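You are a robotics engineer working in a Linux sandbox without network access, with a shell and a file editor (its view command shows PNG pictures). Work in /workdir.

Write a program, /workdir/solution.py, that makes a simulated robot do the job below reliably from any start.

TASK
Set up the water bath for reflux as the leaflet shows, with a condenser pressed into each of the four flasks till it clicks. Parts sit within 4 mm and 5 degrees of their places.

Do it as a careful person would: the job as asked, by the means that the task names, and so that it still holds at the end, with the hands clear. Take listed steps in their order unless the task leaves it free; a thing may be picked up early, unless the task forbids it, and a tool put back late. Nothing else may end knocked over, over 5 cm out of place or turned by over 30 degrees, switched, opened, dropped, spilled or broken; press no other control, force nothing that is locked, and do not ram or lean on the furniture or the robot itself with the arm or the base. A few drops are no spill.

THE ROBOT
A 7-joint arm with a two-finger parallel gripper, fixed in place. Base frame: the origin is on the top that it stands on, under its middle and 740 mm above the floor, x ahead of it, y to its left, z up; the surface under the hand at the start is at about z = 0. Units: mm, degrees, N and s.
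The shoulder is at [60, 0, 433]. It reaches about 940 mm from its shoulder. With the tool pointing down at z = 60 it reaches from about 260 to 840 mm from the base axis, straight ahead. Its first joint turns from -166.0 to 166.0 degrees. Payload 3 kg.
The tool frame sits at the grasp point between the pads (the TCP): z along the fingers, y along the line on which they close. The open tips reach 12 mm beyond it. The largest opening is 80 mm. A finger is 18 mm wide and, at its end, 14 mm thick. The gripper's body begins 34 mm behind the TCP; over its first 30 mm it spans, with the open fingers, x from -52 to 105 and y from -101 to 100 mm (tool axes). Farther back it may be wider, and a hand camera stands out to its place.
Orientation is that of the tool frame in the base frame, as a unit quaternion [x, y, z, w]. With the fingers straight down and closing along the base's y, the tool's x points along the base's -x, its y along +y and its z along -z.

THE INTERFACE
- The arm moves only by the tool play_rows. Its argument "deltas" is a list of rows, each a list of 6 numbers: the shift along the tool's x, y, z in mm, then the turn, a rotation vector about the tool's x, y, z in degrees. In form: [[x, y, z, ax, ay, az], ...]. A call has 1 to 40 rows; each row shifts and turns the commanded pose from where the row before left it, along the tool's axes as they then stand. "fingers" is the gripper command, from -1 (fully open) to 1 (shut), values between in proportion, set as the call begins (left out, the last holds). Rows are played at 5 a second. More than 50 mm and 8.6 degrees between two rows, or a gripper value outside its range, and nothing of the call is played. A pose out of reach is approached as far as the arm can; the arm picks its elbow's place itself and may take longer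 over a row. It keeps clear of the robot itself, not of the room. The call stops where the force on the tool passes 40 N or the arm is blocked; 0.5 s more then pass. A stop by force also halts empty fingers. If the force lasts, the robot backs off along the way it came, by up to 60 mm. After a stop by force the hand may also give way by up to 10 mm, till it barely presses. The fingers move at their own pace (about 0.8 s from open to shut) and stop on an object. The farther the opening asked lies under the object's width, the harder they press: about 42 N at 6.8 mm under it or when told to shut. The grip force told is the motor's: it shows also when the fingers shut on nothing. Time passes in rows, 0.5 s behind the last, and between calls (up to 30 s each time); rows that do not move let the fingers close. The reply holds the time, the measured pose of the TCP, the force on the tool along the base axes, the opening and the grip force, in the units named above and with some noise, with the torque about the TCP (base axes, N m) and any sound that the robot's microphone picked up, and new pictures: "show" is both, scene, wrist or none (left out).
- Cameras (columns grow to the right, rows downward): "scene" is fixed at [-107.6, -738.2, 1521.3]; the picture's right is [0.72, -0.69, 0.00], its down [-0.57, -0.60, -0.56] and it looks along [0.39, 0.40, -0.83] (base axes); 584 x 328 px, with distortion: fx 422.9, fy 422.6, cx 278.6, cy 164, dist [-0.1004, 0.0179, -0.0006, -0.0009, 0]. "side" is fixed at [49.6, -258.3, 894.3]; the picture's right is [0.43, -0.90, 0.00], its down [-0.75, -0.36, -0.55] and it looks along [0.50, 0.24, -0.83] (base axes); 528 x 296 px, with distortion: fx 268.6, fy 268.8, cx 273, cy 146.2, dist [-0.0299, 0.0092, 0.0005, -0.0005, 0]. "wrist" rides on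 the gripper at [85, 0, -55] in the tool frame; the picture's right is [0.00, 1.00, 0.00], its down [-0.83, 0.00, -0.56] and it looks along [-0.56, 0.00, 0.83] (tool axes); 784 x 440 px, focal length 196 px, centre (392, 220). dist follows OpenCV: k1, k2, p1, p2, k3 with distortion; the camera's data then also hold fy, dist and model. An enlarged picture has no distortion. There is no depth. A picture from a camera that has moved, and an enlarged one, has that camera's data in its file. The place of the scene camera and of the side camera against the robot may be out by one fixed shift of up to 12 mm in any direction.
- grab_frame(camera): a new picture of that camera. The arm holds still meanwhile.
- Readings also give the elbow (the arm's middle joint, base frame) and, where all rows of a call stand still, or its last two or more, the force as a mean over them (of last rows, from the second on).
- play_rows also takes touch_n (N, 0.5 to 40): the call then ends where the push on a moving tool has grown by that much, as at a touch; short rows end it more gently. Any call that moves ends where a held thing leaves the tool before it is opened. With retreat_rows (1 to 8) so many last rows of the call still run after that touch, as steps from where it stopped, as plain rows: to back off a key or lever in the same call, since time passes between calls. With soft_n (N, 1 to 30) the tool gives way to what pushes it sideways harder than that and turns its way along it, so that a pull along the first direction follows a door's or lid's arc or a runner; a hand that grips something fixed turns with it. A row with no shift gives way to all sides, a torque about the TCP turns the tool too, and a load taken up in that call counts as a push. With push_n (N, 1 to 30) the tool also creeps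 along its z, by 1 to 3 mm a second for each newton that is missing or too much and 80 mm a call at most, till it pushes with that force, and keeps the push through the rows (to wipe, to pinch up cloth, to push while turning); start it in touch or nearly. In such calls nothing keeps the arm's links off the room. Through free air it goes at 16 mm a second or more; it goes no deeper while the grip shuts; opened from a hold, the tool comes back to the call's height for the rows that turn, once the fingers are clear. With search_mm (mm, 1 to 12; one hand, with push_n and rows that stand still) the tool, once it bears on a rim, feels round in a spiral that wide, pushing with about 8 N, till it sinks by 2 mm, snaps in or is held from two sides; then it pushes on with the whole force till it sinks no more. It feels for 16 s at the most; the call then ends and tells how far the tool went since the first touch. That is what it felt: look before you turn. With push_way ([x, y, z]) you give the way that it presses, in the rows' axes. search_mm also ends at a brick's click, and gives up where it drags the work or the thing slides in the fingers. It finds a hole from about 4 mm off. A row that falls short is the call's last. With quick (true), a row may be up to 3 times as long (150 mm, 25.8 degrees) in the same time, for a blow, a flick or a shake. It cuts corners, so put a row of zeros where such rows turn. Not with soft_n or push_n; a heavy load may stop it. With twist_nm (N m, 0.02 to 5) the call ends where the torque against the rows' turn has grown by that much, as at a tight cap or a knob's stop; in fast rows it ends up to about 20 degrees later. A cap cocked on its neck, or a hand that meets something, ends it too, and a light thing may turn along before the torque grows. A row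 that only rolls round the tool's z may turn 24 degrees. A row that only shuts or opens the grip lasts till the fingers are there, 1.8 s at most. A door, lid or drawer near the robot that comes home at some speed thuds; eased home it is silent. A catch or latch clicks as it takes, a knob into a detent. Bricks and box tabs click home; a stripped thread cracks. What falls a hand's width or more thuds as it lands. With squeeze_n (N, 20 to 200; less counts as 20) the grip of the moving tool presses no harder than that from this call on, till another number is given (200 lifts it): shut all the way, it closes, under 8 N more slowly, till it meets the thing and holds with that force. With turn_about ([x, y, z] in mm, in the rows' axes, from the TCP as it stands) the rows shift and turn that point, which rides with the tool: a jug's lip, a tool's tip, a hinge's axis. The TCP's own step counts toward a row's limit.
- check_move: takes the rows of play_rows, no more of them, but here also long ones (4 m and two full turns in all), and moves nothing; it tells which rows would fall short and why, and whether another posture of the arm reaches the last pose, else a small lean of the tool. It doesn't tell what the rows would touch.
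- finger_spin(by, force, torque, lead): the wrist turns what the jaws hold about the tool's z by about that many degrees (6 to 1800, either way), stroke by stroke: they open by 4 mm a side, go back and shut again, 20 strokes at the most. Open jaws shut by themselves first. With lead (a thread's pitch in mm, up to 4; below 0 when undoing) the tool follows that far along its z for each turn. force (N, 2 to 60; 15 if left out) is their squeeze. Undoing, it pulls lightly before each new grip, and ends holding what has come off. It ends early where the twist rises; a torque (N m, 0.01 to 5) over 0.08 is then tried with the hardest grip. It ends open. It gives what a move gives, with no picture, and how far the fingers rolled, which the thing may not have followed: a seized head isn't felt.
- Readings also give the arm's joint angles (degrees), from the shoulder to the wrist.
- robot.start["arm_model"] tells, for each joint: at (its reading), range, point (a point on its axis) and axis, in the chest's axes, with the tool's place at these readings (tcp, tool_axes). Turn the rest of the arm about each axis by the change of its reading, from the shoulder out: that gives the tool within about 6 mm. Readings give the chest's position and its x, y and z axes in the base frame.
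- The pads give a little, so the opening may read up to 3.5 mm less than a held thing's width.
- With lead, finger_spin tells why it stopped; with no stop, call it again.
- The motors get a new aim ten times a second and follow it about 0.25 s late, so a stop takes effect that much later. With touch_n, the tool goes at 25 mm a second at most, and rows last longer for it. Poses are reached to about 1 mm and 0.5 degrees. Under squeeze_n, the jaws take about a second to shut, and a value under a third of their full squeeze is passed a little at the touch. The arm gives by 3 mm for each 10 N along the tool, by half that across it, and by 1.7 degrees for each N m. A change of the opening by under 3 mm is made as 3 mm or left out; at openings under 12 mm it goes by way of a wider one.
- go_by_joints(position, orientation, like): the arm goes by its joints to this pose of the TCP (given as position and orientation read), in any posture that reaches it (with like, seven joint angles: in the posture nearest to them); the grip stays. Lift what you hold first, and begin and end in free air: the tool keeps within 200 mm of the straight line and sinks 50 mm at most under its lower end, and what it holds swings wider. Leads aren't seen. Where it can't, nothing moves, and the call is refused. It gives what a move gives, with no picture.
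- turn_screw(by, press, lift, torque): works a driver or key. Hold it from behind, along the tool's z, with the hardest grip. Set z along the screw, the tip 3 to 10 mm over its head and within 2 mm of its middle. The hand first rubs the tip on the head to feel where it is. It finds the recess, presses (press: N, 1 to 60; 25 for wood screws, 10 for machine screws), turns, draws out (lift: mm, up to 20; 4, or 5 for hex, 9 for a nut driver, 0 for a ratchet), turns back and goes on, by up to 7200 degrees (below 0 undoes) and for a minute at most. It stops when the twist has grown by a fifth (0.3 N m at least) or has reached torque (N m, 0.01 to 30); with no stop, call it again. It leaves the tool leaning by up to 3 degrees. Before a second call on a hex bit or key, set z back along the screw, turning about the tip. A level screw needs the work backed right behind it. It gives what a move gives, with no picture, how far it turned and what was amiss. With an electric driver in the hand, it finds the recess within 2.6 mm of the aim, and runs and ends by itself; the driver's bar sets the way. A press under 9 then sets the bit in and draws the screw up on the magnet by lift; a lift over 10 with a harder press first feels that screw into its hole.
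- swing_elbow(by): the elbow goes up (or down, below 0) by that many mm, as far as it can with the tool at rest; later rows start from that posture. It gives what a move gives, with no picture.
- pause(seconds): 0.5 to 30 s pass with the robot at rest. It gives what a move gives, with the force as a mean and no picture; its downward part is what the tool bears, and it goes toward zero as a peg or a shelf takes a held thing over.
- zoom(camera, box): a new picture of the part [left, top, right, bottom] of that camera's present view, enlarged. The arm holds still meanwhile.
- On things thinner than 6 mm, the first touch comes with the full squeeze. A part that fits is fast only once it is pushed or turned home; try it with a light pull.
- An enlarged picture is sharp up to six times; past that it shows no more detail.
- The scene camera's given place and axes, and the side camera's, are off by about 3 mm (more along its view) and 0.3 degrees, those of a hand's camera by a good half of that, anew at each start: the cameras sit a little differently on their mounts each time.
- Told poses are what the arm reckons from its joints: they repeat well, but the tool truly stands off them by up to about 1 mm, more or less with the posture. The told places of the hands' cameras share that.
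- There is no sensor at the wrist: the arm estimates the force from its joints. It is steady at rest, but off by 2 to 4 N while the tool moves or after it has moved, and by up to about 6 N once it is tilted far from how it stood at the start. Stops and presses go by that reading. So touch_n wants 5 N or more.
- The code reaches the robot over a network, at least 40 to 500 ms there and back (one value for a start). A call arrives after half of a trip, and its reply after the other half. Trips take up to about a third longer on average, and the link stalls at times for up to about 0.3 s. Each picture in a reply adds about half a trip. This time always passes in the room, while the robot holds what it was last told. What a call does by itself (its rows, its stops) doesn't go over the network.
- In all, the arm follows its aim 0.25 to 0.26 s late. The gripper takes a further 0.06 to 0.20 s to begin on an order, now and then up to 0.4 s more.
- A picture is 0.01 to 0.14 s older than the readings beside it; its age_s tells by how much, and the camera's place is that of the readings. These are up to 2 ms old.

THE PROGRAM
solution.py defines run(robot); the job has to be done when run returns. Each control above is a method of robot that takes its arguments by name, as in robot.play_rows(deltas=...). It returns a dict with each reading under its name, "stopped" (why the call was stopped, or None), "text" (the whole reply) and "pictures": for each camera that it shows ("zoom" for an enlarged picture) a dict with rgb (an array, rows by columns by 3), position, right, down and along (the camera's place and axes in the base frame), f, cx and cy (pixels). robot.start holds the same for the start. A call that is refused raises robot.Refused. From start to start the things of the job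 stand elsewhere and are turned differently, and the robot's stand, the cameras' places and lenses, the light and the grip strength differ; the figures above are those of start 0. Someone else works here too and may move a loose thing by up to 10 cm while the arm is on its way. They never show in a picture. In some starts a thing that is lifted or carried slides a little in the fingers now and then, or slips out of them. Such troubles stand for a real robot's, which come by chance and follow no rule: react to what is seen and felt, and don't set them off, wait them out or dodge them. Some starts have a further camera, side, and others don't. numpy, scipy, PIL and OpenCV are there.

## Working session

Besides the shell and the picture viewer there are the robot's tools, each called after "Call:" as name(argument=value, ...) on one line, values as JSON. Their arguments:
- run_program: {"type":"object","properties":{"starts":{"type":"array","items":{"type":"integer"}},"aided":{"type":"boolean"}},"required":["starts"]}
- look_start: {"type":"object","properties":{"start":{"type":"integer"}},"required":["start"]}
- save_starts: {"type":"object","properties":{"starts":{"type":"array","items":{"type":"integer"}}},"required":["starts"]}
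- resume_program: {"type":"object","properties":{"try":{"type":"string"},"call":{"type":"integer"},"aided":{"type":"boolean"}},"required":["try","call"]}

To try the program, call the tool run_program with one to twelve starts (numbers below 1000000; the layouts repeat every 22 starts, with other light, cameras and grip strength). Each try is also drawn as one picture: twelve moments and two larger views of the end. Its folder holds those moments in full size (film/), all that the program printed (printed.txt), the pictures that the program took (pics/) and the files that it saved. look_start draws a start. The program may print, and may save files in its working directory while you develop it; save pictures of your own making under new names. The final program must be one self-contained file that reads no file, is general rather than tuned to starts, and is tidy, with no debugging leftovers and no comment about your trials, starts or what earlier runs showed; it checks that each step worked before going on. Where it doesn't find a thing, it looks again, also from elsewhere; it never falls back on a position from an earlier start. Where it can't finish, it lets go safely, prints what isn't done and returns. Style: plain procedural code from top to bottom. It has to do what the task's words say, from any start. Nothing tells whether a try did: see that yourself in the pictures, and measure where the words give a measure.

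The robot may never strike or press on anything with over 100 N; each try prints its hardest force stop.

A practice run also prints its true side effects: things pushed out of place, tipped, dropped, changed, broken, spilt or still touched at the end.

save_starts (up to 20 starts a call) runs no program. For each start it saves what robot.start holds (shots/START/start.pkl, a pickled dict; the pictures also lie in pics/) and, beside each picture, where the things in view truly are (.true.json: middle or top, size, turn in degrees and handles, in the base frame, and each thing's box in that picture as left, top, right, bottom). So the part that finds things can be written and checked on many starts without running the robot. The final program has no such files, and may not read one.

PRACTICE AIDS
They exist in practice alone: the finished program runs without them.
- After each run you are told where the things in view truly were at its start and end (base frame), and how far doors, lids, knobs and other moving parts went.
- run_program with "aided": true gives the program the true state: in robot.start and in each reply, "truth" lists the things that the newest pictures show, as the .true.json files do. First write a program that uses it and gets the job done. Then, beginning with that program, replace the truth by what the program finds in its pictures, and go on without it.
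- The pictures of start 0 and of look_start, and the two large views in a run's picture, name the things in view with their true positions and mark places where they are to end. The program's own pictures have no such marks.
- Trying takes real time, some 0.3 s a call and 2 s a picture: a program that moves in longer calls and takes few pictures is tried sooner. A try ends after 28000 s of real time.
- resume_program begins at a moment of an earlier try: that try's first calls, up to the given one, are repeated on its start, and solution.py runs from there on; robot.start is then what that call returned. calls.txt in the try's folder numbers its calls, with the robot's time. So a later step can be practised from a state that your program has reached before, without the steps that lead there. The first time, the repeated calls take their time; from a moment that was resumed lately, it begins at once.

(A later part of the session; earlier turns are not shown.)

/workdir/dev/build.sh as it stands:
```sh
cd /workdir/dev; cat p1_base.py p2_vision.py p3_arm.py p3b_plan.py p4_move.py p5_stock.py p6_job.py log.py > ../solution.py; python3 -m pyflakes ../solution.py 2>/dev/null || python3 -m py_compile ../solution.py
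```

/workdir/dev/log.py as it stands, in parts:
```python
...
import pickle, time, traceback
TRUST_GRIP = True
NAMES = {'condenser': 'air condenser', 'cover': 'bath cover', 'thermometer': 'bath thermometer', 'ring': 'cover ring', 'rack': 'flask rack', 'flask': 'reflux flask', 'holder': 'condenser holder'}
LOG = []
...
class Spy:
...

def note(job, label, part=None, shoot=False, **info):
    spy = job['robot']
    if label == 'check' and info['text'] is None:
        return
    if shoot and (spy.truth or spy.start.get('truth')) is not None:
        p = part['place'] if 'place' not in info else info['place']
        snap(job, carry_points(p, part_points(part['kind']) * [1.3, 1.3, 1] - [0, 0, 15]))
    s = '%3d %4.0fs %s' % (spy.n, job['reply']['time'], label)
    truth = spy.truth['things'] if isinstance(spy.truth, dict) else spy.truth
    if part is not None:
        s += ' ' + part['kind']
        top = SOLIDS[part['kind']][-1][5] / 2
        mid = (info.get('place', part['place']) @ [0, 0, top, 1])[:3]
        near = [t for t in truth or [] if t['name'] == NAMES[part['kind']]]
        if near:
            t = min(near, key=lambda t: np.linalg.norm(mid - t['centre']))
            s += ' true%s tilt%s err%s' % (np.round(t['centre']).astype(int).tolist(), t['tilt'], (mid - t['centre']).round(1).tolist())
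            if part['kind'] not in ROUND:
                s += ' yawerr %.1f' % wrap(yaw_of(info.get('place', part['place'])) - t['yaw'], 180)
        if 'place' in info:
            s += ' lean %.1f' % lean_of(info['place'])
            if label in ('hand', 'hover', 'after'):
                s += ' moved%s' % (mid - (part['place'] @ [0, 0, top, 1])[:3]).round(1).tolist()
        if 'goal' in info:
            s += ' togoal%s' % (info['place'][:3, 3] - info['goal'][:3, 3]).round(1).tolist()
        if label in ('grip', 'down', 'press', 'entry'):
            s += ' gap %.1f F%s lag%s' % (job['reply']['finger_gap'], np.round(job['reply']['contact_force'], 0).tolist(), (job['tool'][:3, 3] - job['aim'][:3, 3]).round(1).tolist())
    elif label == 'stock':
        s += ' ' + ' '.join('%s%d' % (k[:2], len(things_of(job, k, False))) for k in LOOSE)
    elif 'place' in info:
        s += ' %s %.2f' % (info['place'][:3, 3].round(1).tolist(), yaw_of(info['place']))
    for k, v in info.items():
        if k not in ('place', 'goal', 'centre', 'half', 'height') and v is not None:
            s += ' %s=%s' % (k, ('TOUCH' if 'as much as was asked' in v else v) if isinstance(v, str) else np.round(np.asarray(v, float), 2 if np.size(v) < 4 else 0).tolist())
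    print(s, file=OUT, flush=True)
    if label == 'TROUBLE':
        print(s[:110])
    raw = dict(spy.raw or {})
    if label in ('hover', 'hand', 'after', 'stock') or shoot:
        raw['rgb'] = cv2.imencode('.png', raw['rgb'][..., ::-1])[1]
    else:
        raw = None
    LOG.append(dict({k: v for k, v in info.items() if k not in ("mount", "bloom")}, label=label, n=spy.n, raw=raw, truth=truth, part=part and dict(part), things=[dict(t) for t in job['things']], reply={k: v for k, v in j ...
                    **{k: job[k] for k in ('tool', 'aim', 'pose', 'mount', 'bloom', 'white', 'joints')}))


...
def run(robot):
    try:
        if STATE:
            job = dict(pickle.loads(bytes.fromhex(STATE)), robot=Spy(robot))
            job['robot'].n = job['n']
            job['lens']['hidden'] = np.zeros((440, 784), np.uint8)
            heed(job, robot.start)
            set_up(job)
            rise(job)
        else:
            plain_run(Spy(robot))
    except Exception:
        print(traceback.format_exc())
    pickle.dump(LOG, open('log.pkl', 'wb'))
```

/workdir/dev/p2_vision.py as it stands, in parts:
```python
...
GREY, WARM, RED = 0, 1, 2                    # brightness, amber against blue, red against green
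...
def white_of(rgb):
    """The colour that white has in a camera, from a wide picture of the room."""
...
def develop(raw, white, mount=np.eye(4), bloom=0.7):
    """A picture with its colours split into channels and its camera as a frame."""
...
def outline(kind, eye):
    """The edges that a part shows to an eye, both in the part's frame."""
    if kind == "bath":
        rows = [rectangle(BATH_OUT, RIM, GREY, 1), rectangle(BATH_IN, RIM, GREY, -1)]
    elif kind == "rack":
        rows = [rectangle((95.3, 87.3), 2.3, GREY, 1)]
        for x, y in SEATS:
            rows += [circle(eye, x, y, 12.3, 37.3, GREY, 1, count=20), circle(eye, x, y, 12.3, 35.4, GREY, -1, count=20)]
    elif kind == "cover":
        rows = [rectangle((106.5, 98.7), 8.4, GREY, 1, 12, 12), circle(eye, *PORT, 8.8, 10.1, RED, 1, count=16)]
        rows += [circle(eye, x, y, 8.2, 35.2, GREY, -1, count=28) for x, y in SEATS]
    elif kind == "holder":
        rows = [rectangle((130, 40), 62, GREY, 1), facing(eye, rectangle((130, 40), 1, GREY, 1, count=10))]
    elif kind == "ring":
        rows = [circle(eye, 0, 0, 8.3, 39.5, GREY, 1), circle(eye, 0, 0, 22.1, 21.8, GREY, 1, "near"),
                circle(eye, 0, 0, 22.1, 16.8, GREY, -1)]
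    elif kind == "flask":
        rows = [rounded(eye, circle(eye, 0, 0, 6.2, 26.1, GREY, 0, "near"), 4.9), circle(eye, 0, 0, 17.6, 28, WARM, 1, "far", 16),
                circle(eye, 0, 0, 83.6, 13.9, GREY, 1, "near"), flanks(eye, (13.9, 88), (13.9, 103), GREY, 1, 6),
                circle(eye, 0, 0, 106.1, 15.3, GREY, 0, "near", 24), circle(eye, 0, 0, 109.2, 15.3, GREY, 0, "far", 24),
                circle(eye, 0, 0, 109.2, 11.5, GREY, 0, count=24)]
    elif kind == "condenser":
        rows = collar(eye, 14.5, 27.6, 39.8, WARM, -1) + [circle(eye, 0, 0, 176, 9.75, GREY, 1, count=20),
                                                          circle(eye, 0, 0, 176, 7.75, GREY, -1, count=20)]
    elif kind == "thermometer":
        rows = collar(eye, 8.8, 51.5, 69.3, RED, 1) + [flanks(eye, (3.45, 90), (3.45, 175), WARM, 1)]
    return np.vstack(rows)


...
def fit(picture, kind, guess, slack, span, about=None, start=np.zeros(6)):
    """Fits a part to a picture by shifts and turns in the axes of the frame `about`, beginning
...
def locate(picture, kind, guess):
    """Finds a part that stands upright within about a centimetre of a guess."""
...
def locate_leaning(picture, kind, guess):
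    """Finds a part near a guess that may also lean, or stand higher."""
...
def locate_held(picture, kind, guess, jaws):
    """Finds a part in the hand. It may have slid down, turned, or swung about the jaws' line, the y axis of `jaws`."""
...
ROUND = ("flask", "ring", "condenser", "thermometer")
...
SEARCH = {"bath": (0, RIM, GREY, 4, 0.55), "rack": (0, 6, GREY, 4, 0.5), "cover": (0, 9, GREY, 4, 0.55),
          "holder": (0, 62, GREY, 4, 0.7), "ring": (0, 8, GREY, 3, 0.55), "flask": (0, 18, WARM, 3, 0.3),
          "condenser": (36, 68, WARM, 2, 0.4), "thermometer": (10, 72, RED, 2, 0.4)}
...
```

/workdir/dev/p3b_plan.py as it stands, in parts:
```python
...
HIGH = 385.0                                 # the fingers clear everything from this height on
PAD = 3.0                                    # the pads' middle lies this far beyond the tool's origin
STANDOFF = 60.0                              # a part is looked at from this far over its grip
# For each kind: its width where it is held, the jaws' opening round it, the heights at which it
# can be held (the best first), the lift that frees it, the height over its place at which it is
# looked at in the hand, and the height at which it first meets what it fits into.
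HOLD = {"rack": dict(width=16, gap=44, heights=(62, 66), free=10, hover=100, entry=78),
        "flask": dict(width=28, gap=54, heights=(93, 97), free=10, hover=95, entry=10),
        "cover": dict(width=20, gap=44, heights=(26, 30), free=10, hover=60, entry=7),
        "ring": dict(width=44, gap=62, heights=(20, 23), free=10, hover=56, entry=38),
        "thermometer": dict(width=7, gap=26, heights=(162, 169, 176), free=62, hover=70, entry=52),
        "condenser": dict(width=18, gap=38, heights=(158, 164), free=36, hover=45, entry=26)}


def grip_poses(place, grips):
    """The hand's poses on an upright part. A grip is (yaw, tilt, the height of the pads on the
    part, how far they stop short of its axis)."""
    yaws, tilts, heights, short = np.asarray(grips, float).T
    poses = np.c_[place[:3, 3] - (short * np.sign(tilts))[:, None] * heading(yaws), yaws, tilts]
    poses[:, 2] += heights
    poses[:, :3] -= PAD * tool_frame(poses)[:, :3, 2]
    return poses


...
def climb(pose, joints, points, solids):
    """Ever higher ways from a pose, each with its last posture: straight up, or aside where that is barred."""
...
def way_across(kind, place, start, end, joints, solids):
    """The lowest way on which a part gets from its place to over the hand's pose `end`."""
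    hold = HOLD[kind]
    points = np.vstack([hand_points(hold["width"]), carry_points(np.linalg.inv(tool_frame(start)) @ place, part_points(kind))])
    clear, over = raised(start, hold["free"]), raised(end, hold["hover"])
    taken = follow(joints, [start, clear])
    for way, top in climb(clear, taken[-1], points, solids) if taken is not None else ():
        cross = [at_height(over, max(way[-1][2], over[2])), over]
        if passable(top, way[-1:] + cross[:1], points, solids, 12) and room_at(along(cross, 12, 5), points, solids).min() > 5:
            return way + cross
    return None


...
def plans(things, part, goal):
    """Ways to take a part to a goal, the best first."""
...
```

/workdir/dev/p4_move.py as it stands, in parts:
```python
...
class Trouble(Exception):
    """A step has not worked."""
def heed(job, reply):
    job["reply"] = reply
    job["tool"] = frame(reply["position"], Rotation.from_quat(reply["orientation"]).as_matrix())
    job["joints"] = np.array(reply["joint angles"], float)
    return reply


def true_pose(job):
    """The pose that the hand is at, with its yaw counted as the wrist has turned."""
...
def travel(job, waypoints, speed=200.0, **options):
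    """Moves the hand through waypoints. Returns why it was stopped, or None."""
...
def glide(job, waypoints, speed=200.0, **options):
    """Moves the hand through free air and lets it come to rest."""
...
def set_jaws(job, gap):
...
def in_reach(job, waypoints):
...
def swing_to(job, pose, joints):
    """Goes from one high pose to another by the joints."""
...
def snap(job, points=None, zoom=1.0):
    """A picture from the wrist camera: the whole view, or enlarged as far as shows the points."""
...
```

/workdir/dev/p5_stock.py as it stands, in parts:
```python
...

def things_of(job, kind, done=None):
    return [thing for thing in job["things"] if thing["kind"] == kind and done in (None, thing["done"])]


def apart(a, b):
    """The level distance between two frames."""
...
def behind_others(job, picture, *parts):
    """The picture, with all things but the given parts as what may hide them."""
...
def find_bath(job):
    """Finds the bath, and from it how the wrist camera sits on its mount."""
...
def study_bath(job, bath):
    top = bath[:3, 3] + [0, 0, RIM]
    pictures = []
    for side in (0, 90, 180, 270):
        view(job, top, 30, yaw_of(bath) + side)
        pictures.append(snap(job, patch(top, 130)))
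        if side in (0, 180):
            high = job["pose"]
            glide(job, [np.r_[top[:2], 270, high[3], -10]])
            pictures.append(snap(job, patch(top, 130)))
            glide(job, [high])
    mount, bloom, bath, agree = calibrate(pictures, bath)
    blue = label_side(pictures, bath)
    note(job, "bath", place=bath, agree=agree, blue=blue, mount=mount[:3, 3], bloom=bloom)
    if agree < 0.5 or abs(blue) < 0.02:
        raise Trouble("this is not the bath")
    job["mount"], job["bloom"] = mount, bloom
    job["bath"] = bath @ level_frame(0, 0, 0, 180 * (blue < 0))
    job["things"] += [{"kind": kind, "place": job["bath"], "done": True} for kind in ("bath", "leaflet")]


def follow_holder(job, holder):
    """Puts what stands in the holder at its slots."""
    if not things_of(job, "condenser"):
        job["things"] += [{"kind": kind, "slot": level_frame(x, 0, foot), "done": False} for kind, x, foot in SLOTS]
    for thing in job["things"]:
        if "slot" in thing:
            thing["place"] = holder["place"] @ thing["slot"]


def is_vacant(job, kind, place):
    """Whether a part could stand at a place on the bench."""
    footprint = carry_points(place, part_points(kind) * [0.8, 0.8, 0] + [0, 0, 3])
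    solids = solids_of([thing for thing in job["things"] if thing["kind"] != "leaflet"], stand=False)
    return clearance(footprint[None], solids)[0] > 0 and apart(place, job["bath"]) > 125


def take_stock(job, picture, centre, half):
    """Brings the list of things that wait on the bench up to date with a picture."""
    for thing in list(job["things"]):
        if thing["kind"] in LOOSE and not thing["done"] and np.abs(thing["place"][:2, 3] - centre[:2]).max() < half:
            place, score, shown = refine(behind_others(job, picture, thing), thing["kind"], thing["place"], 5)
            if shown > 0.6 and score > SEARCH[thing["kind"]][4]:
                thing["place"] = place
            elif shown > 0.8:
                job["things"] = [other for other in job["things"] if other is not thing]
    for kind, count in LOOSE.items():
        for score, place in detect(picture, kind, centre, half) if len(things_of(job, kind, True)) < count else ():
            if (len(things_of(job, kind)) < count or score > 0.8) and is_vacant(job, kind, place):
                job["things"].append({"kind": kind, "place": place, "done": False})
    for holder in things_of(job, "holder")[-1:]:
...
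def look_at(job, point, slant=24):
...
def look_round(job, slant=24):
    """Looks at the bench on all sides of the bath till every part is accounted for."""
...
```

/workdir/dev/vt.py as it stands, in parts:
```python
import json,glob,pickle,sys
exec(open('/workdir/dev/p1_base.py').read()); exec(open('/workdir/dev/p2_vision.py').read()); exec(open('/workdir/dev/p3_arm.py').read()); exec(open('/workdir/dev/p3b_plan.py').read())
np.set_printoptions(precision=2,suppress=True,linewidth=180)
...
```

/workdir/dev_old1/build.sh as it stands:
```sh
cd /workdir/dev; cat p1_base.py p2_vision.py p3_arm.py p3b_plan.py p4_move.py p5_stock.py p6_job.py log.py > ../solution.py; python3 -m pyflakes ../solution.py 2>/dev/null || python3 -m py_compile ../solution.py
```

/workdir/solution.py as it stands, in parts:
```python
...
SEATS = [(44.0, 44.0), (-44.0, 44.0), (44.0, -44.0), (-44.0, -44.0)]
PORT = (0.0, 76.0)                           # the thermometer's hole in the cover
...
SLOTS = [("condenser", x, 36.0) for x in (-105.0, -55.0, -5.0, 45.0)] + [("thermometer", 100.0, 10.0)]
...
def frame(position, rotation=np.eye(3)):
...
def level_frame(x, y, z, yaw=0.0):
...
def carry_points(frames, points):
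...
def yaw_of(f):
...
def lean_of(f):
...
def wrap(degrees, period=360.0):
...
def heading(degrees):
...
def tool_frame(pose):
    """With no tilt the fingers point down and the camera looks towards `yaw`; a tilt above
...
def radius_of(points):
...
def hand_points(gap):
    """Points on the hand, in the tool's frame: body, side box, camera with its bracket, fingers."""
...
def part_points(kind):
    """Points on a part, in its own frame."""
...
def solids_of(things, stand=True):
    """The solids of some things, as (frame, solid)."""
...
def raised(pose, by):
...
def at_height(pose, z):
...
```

```bash
cd /workdir; python3 - <<'E'
import re
def sub(f,a,b,n=1):
    s=open(f).read(); assert s.count(a)>=1,(f,a); open(f,'w').write(s.replace(a,b) if n==0 else s.replace(a,b,n))
sub('dev/p2_vision.py','"flask": (0, 18, WARM, 3, 0.3)','"flask": (0, 18, WARM, 3, 0.58)')
sub('dev/p2_vision.py','''        if kind == "holder":
            place, score, shown = locate(picture, kind, place)
''','''        if 0.25 < score < 0.9:
            place, score, shown = locate(picture, kind, place)
        if kind == "holder":
''')
sub('dev/p3b_plan.py','''# For each kind: its width where it is held, the jaws' opening round it, the heights at which it
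# can be held (the best first), the lift that frees it, the height over its place at which it is
# looked at in the hand, and the height at which it first meets what it fits into.
HOLD = {"rack": dict(width=16, gap=44, heights=(62, 66), free=10, hover=100, entry=78),
        "flask": dict(width=28, gap=54, heights=(93, 97), free=10, hover=95, entry=10),
        "cover": dict(width=20, gap=44, heights=(26, 30), free=10, hover=60, entry=7),
        "ring": dict(width=44, gap=62, heights=(20, 23), free=10, hover=56, entry=38),
        "thermometer": dict(width=7, gap=26, heights=(162, 169, 176), free=62, hover=70, entry=52),
        "condenser": dict(width=18, gap=38, heights=(158, 164), free=36, hover=45, entry=26)}
''','''# For each kind: its width where it is held, the jaws' opening round it, the heights at which it
# can be held (the best first), the lift that frees it, and the height over its place in the bath
# at which it is looked at in the hand.
HOLD = {"rack": dict(width=16, gap=44, heights=(62, 66), free=10, hover=104),
        "flask": dict(width=28, gap=54, heights=(93, 97), free=10, hover=95),
        "cover": dict(width=20, gap=44, heights=(26, 30), free=10, hover=62),
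        "ring": dict(width=44, gap=62, heights=(19, 21, 23), free=10, hover=120),
        "thermometer": dict(width=7, gap=26, heights=(162, 169, 176), free=62, hover=75),
        "condenser": dict(width=18, gap=38, heights=(158, 164), free=36, hover=75)}
''')
sub('dev/p3b_plan.py','''    """The hand's poses on an upright part. A grip is''','''    """The hand's poses on a part. A grip is''')
sub('dev/p3b_plan.py','''    poses[:, 2] += heights
    poses[:, :3] -= PAD * tool_frame(poses)[:, :3, 2]
''','''    poses[:, :3] += heights[:, None] * place[:3, 2] - PAD * tool_frame(poses)[:, :3, 2]
''')
sub('dev/p3b_plan.py','points, solids, 12) and room_at','points, solids, 16) and room_at')
sub('dev/p4_move.py','''    job["joints"] = np.array(reply["joint angles"], float)
''','''    job["joints"] = np.array(reply["joint angles"], float)
    job["clicks"] += any(word in str(reply.get("heard")) for word in ("snap", "click"))
''')
sub('dev/p5_stock.py','''    job["things"] += [{"kind": kind, "place": job["bath"], "done": True} for kind in ("bath", "leaflet")]''',
'''    job["things"] += [new_thing(kind, job["bath"], done=True) for kind in ("bath", "leaflet")]''')
sub('dev/p5_stock.py','''def things_of(''','''def new_thing(kind, place, **more):
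    return {"kind": kind, "place": place, "done": False, "failures": 0, **more}


def things_of(''')
sub('dev/p5_stock.py','''[{"kind": kind, "slot": level_frame(x, 0, foot), "done": False} for kind, x, foot in SLOTS]''','''[new_thing(kind, None, slot=level_frame(x, 0, foot)) for kind, x, foot in SLOTS]''')
sub('dev/p5_stock.py','''job["things"].append({"kind": kind, "place": place, "done": False})''','''job["things"].append(new_thing(kind, place))''')
sub('dev/p5_stock.py','''if shown > 0.6 and score > SEARCH[thing["kind"]][4]:''','''if shown > 0.6 and score > 0.85 * SEARCH[thing["kind"]][4]:''')
sub('dev/p5_stock.py','''def is_vacant(''','''def in_bath(job, place):
    return apart(place, job["bath"]) < 125


def is_vacant(''')
sub('dev/p5_stock.py','''> 0 and apart(place, job["bath"]) > 125''','''> 0 and not in_bath(job, place)''')
E
cat > dev/p6_job.py <<'E'
# ---------------------------------------------------------------- moving one part

# For each kind: the height of its foot in the bath, the height over that at which it enters its
# seat, how far the hand sways it there, and how far from its height and from upright it may end.
SEATING = {"rack": dict(foot=26, entry=78, sway=1.5, rise=3, lean=1.5),
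           "flask": dict(foot=30, entry=8, sway=0, rise=2.5, lean=3.5),
           "cover": dict(foot=99, entry=5, sway=1.5, rise=1.5, lean=1),
           "ring": dict(foot=103.5, entry=4.5, sway=0, rise=2, lean=3.5),
           "thermometer": dict(foot=57, entry=52, sway=0, rise=5, lean=4.5),
           "condenser": dict(foot=114, entry=26, sway=0, rise=6, lean=3.5)}
MOUTH = 140.0                                # height of a flask's lip in the bath


def close_up(job, part):
    """An enlarged picture of a part."""
    return behind_others(job, snap(job, carry_points(part["place"], part_points(part["kind"]))), part)


def approach(job, part):
    """Brings the open hand over a part and looks at it from there. Returns the plan."""
    kind = part["kind"]
    for plan in plans(job["things"], part, part["home"]):
        note(job, "plan", grip=plan["grip"], cost=plan["cost"], want=plan["joints"])
        try:
            swing_to(job, plan["down"][0], plan["joints"])
        except Trouble:
            continue
        if in_reach(job, plan["down"][1:] + [plan["start"]] + plan["across"]):
            break
    else:
        raise Trouble("it is out of reach")
    glide(job, plan["down"][1:], fingers=1 - HOLD[kind]["gap"] / 40)
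    place, score, shown = locate(close_up(job, part), kind, part["place"])
    note(job, "hover", part, place=place, score=score, shown=shown)
    if score < 0.4 or apart(place, part["place"]) > 7:
        raise Trouble("it is not where it was")
    if kind not in ROUND:
        plan["grip"] = plan["grip"] + [wrap(yaw_of(place) - yaw_of(part["place"])), 0, 0, 0]
    part["place"] = place
    return plan


def is_held(job, part):
    return -5 < job["reply"]["finger_gap"] - HOLD[part["kind"]]["width"] < 4


def take(job, part, plan):
    """Grips a part. Returns its way to over its place in the bath."""
    pose = grip_poses(part["place"], [plan["grip"]])[0]
    glide(job, [raised(pose, STANDOFF), raised(pose, 35)], 100)
    pose[:3] += job["aim"][:3, 3] - job["tool"][:3, 3]
    glide(job, [pose], 25, touch_n=8)
    part["hold"] = np.linalg.inv(job["tool"]) @ part["place"]
    part["hold"][1, 3] -= (part["hold"] @ [0, 0, plan["grip"][2], 1])[1]
    set_jaws(job, 0)
    note(job, "grip", part, place=job["tool"] @ part["hold"])
    if not is_held(job, part):
        raise Trouble("the jaws have not closed on it")
    shift = np.r_[pose[:2] - plan["start"][:2], 0, pose[3] - plan["start"][3], 0]
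    return [step + shift for step in plan["across"][:-2]] + plan["across"][-2:]


def look_in_hand(job, part):
    """Measures how a part sits in the hand."""
    part["place"] = job["tool"] @ part["hold"]
    jaws = level_frame(*(job["tool"] @ [0, 0, PAD, 1])[:3], job["pose"][3])
    place, score, shown = locate_held(close_up(job, part), part["kind"], part["place"], jaws)
    note(job, "hand", part, place=place, score=score, shown=shown)
    if score > 0.45:
        part["place"], part["hold"] = place, np.linalg.inv(job["tool"]) @ place


def sight(job, thing):
    """Where a part that is already in the bath appears to be from here."""
    slack = [1.5, 1.5, 0, 0, 0, 0 if thing["kind"] in ROUND else 0.5]
    place, score, shown = fit(close_up(job, thing), thing["kind"], thing["place"], slack, 4)
    note(job, "sight", thing, place=place, score=score, shown=shown)
    return place if score > 0.45 and shown > 0.15 else thing["place"]


def moved_to(place, xy):
    return frame([*xy[:2], place[2, 3]], place[:3, :3])


def gates_of(job, part):
    """The goal of the part in the hand, and what it has to pass on its way down: each gate is
    a frame and the height over it at which the part enters."""
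    kind, home = part["kind"], part["home"]
    goal, entry = home, SEATING[kind]["entry"]
    if kind in ROUND:
        base = things_of(job, "rack" if kind == "flask" else "cover", True)[0]
        goal = sight(job, base) @ np.linalg.inv(base["home"]) @ home
    if kind in ("flask", "condenser"):
        goal = moved_to(home, (goal[:, 3] + home[:, 3]) / 2)
    gates = [] if kind == "condenser" else [(goal, entry)]
    if kind in ("ring", "condenser"):
        flask = min(things_of(job, "flask", True), key=lambda flask: apart(flask["home"], home))
        gates.insert(0, (moved_to(home, sight(job, flask)[:, 3]), MOUTH - home[2, 3]))
    return goal, gates


def pose_for(job, part, goal):
    """The pose at which the part in the hand stands upright at a goal."""
    now, pose = job["tool"] @ part["hold"], job["pose"].copy()
    pose[4] += np.degrees(np.arctan2(now[:3, 2] @ heading(pose[3]), now[2, 2]))
    if part["kind"] not in ROUND:
        pose[3] += wrap(yaw_of(goal) - yaw_of(now), 180)
    pose[:3] += goal[:3, 3] - (tool_frame(pose) @ np.linalg.inv(job["aim"]) @ now)[:3, 3]
    return pose


def lower(job, part, gates, sway):
    """Lowers the part in the hand through its gates till it touches, circling by `sway` mm at
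    each gate. Returns how far over the last gate's frame it has stopped."""
    pose = pose_for(job, part, gates[0][0])
    glide(job, [at_height(pose, job["pose"][2]), raised(pose, gates[0][1] + 10)], 60)
    for goal, entry in gates:
        pose = pose_for(job, part, goal)
        note(job, "entry", part, place=job["tool"] @ part["hold"], goal=goal)
        stopped = travel(job, [raised(pose, entry + 3)], 20, touch_n=6)
        if not stopped and sway:
            heights = np.arange(entry + 3, entry - 6, -0.25)
            spiral = [raised(pose, z) + np.r_[sway * heading(45.0 * i), 0, 0] for i, z in enumerate(heights)]
            stopped = travel(job, spiral + [raised(pose, entry - 6)])
            if not stopped and part["kind"] not in ROUND:
                look_in_hand(job, part)
                stopped = lean_of(part["place"]) > 2
        elif not stopped:
            stopped = travel(job, [raised(pose, entry - 6)], 10, touch_n=6)
        if stopped:
            break
    else:
        stopped = entry > 12 and travel(job, [raised(pose, 6)], 20, touch_n=6)
        stopped = stopped or travel(job, [raised(pose, -8)], 8, touch_n=6)
    part["place"] = job["tool"] @ part["hold"]
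    note(job, "down", part, place=part["place"], goal=goal, text=str(stopped), sway=sway, shoot=True)
    if not is_held(job, part):
        raise Trouble("it has slipped out")
    return part["place"][2, 3] - goal[2, 3]


def press_home(job, part, goal):
    """Presses a condenser down, step by step and without dragging its flask, till it clicks.
    Then sets the two down in the middle of their place."""
    start, rest, touched = job["pose"], job["reply"]["contact_force"][2], true_pose(job)
    for _ in range(24):
        if job["clicks"] or job["reply"]["contact_force"][2] - rest > 32:
            break
        drift = (true_pose(job) - touched) * [0.8, 0.8, 0, 0, 0.8]
        stopped = travel(job, [raised(job["pose"] - drift, -1.2)] * 2)
        note(job, "press", part, place=job["tool"] @ part["hold"], goal=goal, clicks=job["clicks"], drift=drift)
        if stopped:
            break
    if job["clicks"]:
        free = raised(start, true_pose(job)[2] - touched[2] + 2.5)
        glide(job, [free, free + np.r_[goal[:2, 3] - part["place"][:2, 3], 0, 0, 0]], 20)
        travel(job, [raised(job["pose"], -8)], 8, touch_n=6)
        part["place"] = goal
        note(job, "set", part, place=job["tool"] @ part["hold"], goal=goal, shoot=True)
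    return job["clicks"]


def seat(job, part):
    """Brings the part in the hand down into its place."""
    kind, hover = part["kind"], job["pose"][2]
    for attempt in range(5):
        job["clicks"] = 0
        look_in_hand(job, part)
        goal, gates = gates_of(job, part)
        short = lower(job, part, gates, SEATING[kind]["sway"] + 0.7 * attempt + 0.5 * (attempt > 0))
        if short < SEATING[kind]["rise"] + 0.4 * attempt and (kind != "condenser" or press_home(job, part, goal)):
            part.pop("slot", None)
            return
        glide(job, [at_height(job["pose"], hover)], 40)
    raise Trouble("it does not go into its place")


def put_back(job, part, way, origin):
    """Takes the part in the hand back to where it stood."""
    glide(job, [at_height(job["pose"], max(job["pose"][2], way[-2][2]))] + way[-3::-1][:-1] + [raised(way[0], 12)], 100)
    look_in_hand(job, part)
    for sway in (0, 1.5, 2.5):
        if lower(job, part, [(origin, HOLD[part["kind"]]["free"] - 10)], sway) < 10:
            break
    part["place"] = origin


def let_go(job, part):
    set_jaws(job, HOLD[part["kind"]]["gap"])
    glide(job, [raised(job["pose"], STANDOFF)], 80)


def rise(job):
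    """Takes the hand up to where it clears everything."""
    if job["pose"][2] < HIGH:
        points, solids = hand_points(job["reply"]["finger_gap"]), solids_of(job["things"])
        ways = (way for way, _ in climb(job["pose"], job["joints"], points, solids) if way[-1][2] >= HIGH)
        glide(job, next(ways, [at_height(job["pose"], HIGH)]))


def move_part(job, part):
    plan = approach(job, part)
    origin, way = part["place"], None
    try:
        way = take(job, part, plan)
        glide(job, way[:1], 50)
        glide(job, way[1:], 150)
        seat(job, part)
    except Trouble as trouble:
        note(job, "TROUBLE", part, text=str(trouble), shoot=True, whole=True)
        if way and is_held(job, part):
            put_back(job, part, way, origin)
        raise
    finally:
        let_go(job, part)


def inspect(job, part):
    """Checks that a part that has been let go sits in its place."""
    kind, home = part["kind"], part["home"]
    part["place"] = moved_to(home, part["place"][:, 3])
    place, score, shown = locate_leaning(close_up(job, part), kind, part["place"])
    note(job, "after", part, place=place, score=score, shown=shown, goal=home)
    if score > 0.5:
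        part["place"] = place
        if apart(place, home) > 3.7 or place[2, 3] - home[2, 3] > SEATING[kind]["rise"] + 1 or lean_of(place) > SEATING[kind]["lean"]:
            if kind != "condenser":
                raise Trouble("it does not sit in its place")
        part["place"] = level_frame(*place[:2, 3], home[2, 3], yaw_of(place))


# ---------------------------------------------------------------- the job

def handiest(job, kind):
    parts = things_of(job, kind, False)
    if not parts:
        raise Trouble("none was found")
    return min(parts, key=lambda part: (part["failures"], abs(radius_of(part["place"][:3, 3]) - 520)))


def install(job, kind, home):
    """Takes a waiting part of a kind to its place in the bath."""
    part = None
    for attempt in range(6):
        try:
            rise(job)
            if part is None or not in_bath(job, part["place"]):
                part = None
                look_round(job, 24 + 6 * (attempt % 3))
                look_at(job, handiest(job, kind)["place"][:3, 3] * [1, 1, 0])
                part = handiest(job, kind)
            part["home"] = home
            move_part(job, part)
            inspect(job, part)
            part["done"] = True
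            return
        except Trouble as trouble:
            note(job, "TROUBLE", text=str(trouble))
            why = trouble
            if part:
                part["failures"] += 1
    raise Trouble(f"a {kind} is not in place: {why}")


def set_up(job):
    seats = sorted(SEATS, key=lambda seat: -radius_of(carry_points(job["bath"], [(*seat, 0)])[0]))
    for kind, spots in (("rack", [(0, 0)]), ("flask", seats), ("cover", [(0, 0)]), ("ring", seats),
                        ("thermometer", [PORT]), ("condenser", seats)):
        for spot in spots[len(things_of(job, kind, True)):]:
            install(job, kind, job["bath"] @ level_frame(*spot, SEATING[kind]["foot"]))


def run(robot):
    first = robot.start["pictures"]["wrist"]
    job = {"robot": robot, "mount": np.eye(4), "bloom": 0.6, "white": white_of(first["rgb"]), "things": [], "clicks": 0}
    job["lens"] = develop(first, job["white"])
    heed(job, robot.start)
    job["pose"], job["aim"] = true_pose(job), job["tool"]
    try:
        glide(job, [at_height(job["pose"], HIGH)])
        find_bath(job)
        set_up(job)
    except Trouble as trouble:
        print("Not done:", trouble)
    rise(job)


E
python3 - <<'E'
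def sub(f,a,b,n=1):
    s=open(f).read(); assert s.count(a)>=1,(f,a); open(f,'w').write(s.replace(a,b) if n==0 else s.replace(a,b,n))
f='/workdir/dev/log.py'
sub(f,'TRUST_GRIP = True\n','')
sub(f,'shoot=False, **info','shoot=False, whole=False, **info')
sub(f,'''        snap(job, carry_points(p, part_points(part['kind']) * [1.3, 1.3, 1] - [0, 0, 15]))
''','''        snap(job, None if whole else carry_points(p, part_points(part['kind']) * [1.3, 1.3, 1] - [0, 0, 15]))
    else:
        shoot = False
''')
sub(f,"label in ('hand', 'hover', 'after'):","label in ('hand', 'hover', 'after', 'sight'):")
sub(f,"('hover', 'hand', 'after', 'stock')","('hover', 'hand', 'after', 'stock', 'sight')")
sub(f,"('grip', 'down', 'press', 'entry')","('grip', 'down', 'press', 'entry', 'set', 'TROUBLE')")
sub(f,"    if label == 'TROUBLE':\n        print(s[:110])","    if label == 'TROUBLE' and part is None:\n        print(s[:110])")
sub(f,"robot=Spy(robot))\n","robot=Spy(robot), clicks=0)\n")
sub(f,"        if near:\n","        if near and (shoot or label in ('hand', 'hover', 'after', 'sight', 'grip')):\n")
E
sh dev/build.sh; wc -l solution.py
```

```text
1450 solution.py
```

```bash
cd /workdir; python3 - <<'E'
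f='/workdir/dev/p6_job.py'; s=open(f).read()
s=s.replace("+ way[-3::-1][:-1] + [raised(way[0], 12)], 100)","+ way[-3::-1], 100)"); open(f,'w').write(s)
E
sh dev/build.sh; wc -l dev/p*.py
```

```text
  100 dev/p1_base.py
  400 dev/p2_vision.py
  180 dev/p3_arm.py
  156 dev/p3b_plan.py
  117 dev/p4_move.py
  115 dev/p5_stock.py
  287 dev/p6_job.py
 1355 total
```

Call:
run_program(starts=[22,33,35,40], aided=true)

```text
start 22: the program ran to its end; ended at 614 s after 420 calls; force stops 0; side effects: none; picture: runs/015_start22/film.png
truly, at the start (base frame, mm): flask rack middle [268.0, 175.0, 36.0], turned -2.0 degrees; bath cover middle [273.0, -43.0, 18.0], turned -2.0 degrees; reflux flask middle [705.0, 7.0, 55.0], turned -179.0 degrees; cover ring middle [451.0, -82.0, 12.0], turned 177.0 degrees; reflux flask middle [794.0, 8.0, 55.0], turned 169.0 degrees; cover ring middle [552.0, -105.0, 12.0], turned 172.0 degrees; reflux flask middle [920.0, 5.0, 55.0], turned 176.0 degrees; cover ring middle [671.0, -116.0, 12.0], turned -178.0 degrees; reflux flask middle [904.0, -84.0, 55.0], turned -173.0 degrees; cover ring middle [798.0, -98.0, 12.0], turned 171.0 degrees; bath thermometer middle [886.0, 111.0, 101.0], turned 157.0 degrees; air condenser middle [698.0, 191.0, 124.0], turned 157.0 degrees; air condenser middle [744.0, 171.0, 124.0], turned 157.0 degrees; air condenser middle [790.0, 152.0, 124.0], turned 157.0 degrees; air condenser middle [836.0, 132.0, 124.0], turned 157.0 degrees
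truly, at the end (base frame, mm): flask rack middle [510.0, 80.0, 62.0], turned 0.0 degrees; bath cover middle [509.0, 80.0, 117.0], turned 0.0 degrees; reflux flask middle [554.0, 124.0, 85.0], turned -144.0 degrees; cover ring middle [465.0, 36.0, 115.0], turned -151.0 degrees; reflux flask middle [555.0, 36.0, 85.0], turned 173.0 degrees; cover ring middle [552.0, 125.0, 115.0], turned -162.0 degrees; reflux flask middle [467.0, 37.0, 85.0], turned -155.0 degrees; cover ring middle [553.0, 36.0, 115.0], turned -162.0 degrees; reflux flask middle [467.0, 125.0, 85.0], turned -127.0 degrees; cover ring middle [464.0, 124.0, 115.0], turned -164.0 degrees; bath thermometer middle [508.0, 156.0, 148.0], turned 174.0 degrees; air condenser middle [698.0, 191.0, 124.0], turned 157.0 degrees; air condenser middle [744.0, 171.0, 124.0], turned 157.0 degrees; air condenser middle [790.0, 152.0, 124.0], turned 157.0 degrees; air condenser middle [836.0, 132.0, 124.0], turned 157.0 degrees; leaflet middle [496.0, 391.0, 133.0], turned 0.0 degrees
 59  105s TROUBLE text=it is not where it was
238  375s TROUBLE text=TOUCH
314  485s TROUBLE text=it does not sit in its place
335  514s TROUBLE text=it does not sit in its place
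356  538s TROUBLE text=it does not sit in its place
377  563s TROUBLE text=it does not sit in its place
398  588s TROUBLE text=it does not sit in its place
419  612s TROUBLE text=it does not sit in its place
Not done: a thermometer is not in place: it does not sit in its place

start 33: the program ran to its end; ended at 609 s after 303 calls; force stops 0; side effects: none; picture: runs/015_start33/film.png
truly, at the start (base frame, mm): flask rack middle [67.0, -824.0, 36.0], turned 94.0 degrees; bath cover middle [308.0, -787.0, 18.0], turned 92.0 degrees; reflux flask middle [162.0, -392.0, 55.0], turned -119.0 degrees; cover ring middle [320.0, -614.0, 12.0], turned -90.0 degrees; reflux flask middle [159.0, -269.0, 55.0], turned -84.0 degrees; cover ring middle [327.0, -498.0, 12.0], turned -86.0 degrees; reflux flask middle [225.0, -147.0, 55.0], turned -101.0 degrees; cover ring middle [360.0, -381.0, 12.0], turned -107.0 degrees; reflux flask middle [363.0, -181.0, 55.0], turned -92.0 degrees; cover ring middle [347.0, -269.0, 12.0], turned -90.0 degrees; bath thermometer middle [58.0, -192.0, 101.0], turned -89.0 degrees; air condenser middle [61.0, -397.0, 124.0], turned -89.0 degrees; air condenser middle [60.0, -347.0, 124.0], turned -89.0 degrees; air condenser middle [60.0, -297.0, 124.0], turned -89.0 degrees; air condenser middle [59.0, -247.0, 124.0], turned -89.0 degrees
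truly, at the end (base frame, mm): flask rack middle [171.0, -540.0, 62.0], turned 90.0 degrees; bath cover middle [170.0, -539.0, 117.0], turned 90.0 degrees; reflux flask middle [215.0, -583.0, 85.0], turned -90.0 degrees; cover ring middle [125.0, -496.0, 115.0], turned -87.0 degrees; reflux flask middle [214.0, -495.0, 85.0], turned -72.0 degrees; cover ring middle [126.0, -583.0, 115.0], turned -75.0 degrees; reflux flask middle [127.0, -497.0, 85.0], turned -106.0 degrees; cover ring middle [215.0, -582.0, 115.0], turned -123.0 degrees; reflux flask middle [127.0, -584.0, 85.0], turned -145.0 degrees; cover ring middle [214.0, -494.0, 115.0], turned -119.0 degrees; bath thermometer middle [58.0, -192.0, 101.0], turned -89.0 degrees; air condenser middle [61.0, -397.0, 124.0], turned -89.0 degrees; air condenser middle [60.0, -347.0, 124.0], turned -89.0 degrees; air condenser middle [60.0, -297.0, 124.0], turned -89.0 degrees; air condenser middle [59.0, -247.0, 124.0], turned -89.0 degrees; condenser holder middle [60.0, -292.0, 31.0], turned 91.0 degrees
276  506s TROUBLE text=it is out of reach
279  523s TROUBLE text=it is out of reach
282  540s TROUBLE text=it is out of reach
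285  558s TROUBLE text=it is out of reach
288  576s TROUBLE text=it is out of reach
291  593s TROUBLE text=it is out of reach
Not done: a thermometer is not in place: it is out of reach

start 35: the program ran to its end; ended at 934 s after 496 calls; force stops 0; side effects: none; picture: runs/015_start35/film.png
truly, at the start (base frame, mm): flask rack middle [51.0, -821.0, 36.0], turned 86.0 degrees; bath cover middle [274.0, -796.0, 18.0], turned 96.0 degrees; reflux flask middle [236.0, -378.0, 55.0], turned -62.0 degrees; cover ring middle [341.0, -611.0, 12.0], turned -97.0 degrees; reflux flask middle [215.0, -262.0, 55.0], turned -101.0 degrees; cover ring middle [345.0, -492.0, 12.0], turned -72.0 degrees; reflux flask middle [220.0, -119.0, 55.0], turned -98.0 degrees; cover ring middle [355.0, -368.0, 12.0], turned -84.0 degrees; reflux flask middle [355.0, -126.0, 55.0], turned -69.0 degrees; cover ring middle [341.0, -242.0, 12.0], turned -81.0 degrees; bath thermometer middle [104.0, -184.0, 101.0], turned -113.0 degrees; air condenser middle [25.0, -373.0, 124.0], turned -113.0 degrees; air condenser middle [44.0, -327.0, 124.0], turned -113.0 degrees; air condenser middle [64.0, -281.0, 124.0], turned -113.0 degrees; air condenser middle [83.0, -235.0, 124.0], turned -113.0 degrees; condenser holder middle [66.0, -276.0, 31.0], turned 67.0 degrees
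truly, at the end (base frame, mm): flask rack middle [170.0, -540.0, 62.0], turned 90.0 degrees; bath cover middle [171.0, -539.0, 117.0], turned 90.0 degrees; reflux flask middle [214.0, -583.0, 85.0], turned -118.0 degrees; cover ring middle [127.0, -495.0, 115.0], turned -69.0 degrees; reflux flask middle [214.0, -495.0, 85.0], turned -72.0 degrees; cover ring middle [126.0, -582.0, 115.0], turned -81.0 degrees; reflux flask middle [126.0, -497.0, 85.0], turned 168.0 degrees; cover ring middle [215.0, -583.0, 115.0], turned -107.0 degrees; reflux flask middle [125.0, -583.0, 85.0], turned -130.0 degrees; cover ring middle [214.0, -494.0, 115.0], turned -108.0 degrees; bath thermometer middle [95.0, -538.0, 148.0], turned 174.0 degrees; air condenser middle [214.0, -583.0, 202.0], turned -93.0 degrees; air condenser middle [125.0, -583.0, 202.0], turned -116.0 degrees; air condenser middle [214.0, -495.0, 202.0], turned -100.0 degrees; air condenser middle [126.0, -497.0, 202.0], turned -126.0 degrees; leaflet middle [-164.0, -526.0, 133.0], turned 91.0 degrees
 43   82s TROUBLE text=stopped in row 3: the held thing left the tool; the commanded pose is now the measured 
167  321s TROUBLE text=it is not where it was

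start 40: the program ran to its end; ended at 491 s after 331 calls; force stops 0; side effects: none; picture: runs/015_start40/film.png
truly, at the start (base frame, mm): flask rack middle [70.0, 306.0, 36.0], turned 44.0 degrees; bath cover middle [242.0, 153.0, 18.0], turned 44.0 degrees; reflux flask middle [453.0, 494.0, 55.0], turned -135.0 degrees; cover ring middle [407.0, 252.0, 12.0], turned -135.0 degrees; reflux flask middle [550.0, 557.0, 55.0], turned -141.0 degrees; cover ring middle [473.0, 332.0, 12.0], turned -126.0 degrees; reflux flask middle [628.0, 648.0, 55.0], turned -120.0 degrees; cover ring middle [546.0, 420.0, 12.0], turned -136.0 degrees; reflux flask middle [709.0, 599.0, 55.0], turned -137.0 degrees; cover ring middle [643.0, 506.0, 12.0], turned -120.0 degrees; bath thermometer middle [539.0, 716.0, 101.0], turned -145.0 degrees; air condenser middle [372.0, 598.0, 124.0], turned -145.0 degrees; air condenser middle [413.0, 626.0, 124.0], turned -145.0 degrees; air condenser middle [453.0, 655.0, 124.0], turned -145.0 degrees; air condenser middle [494.0, 684.0, 124.0], turned -145.0 degrees; condenser holder middle [457.0, 658.0, 31.0], turned 35.0 degrees
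truly, at the end (base frame, mm): flask rack middle [305.0, 417.0, 62.0], turned 45.0 degrees; bath cover middle [305.0, 417.0, 117.0], turned 45.0 degrees; reflux flask middle [305.0, 481.0, 85.0], turned -93.0 degrees; cover ring middle [367.0, 418.0, 115.0], turned -117.0 degrees; reflux flask middle [366.0, 418.0, 85.0], turned -136.0 degrees; cover ring middle [304.0, 479.0, 115.0], turned -102.0 degrees; reflux flask middle [243.0, 417.0, 85.0], turned -72.0 degrees; cover ring middle [243.0, 416.0, 115.0], turned -111.0 degrees; reflux flask middle [304.0, 356.0, 85.0], turned -76.0 degrees; cover ring middle [306.0, 356.0, 115.0], turned -107.0 degrees; bath thermometer middle [251.0, 471.0, 148.0], turned -138.0 degrees; air condenser middle [372.0, 598.0, 124.0], turned -145.0 degrees; air condenser middle [413.0, 626.0, 124.0], turned -145.0 degrees; air condenser middle [453.0, 655.0, 124.0], turned -145.0 degrees; air condenser middle [494.0, 684.0, 124.0], turned -145.0 degrees; leaflet middle [12.0, 579.0, 133.0], turned 52.0 degrees
108  174s TROUBLE text=it is not where it was
305  464s TROUBLE text=it does not sit in its place
310  472s TROUBLE text=it is not where it was
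315  476s TROUBLE text=it is not where it was
320  481s TROUBLE text=it is not where it was
325  485s TROUBLE text=it is not where it was
330  489s TROUBLE text=it is not where it was
Not done: a thermometer is not in place: it is not where it was
```

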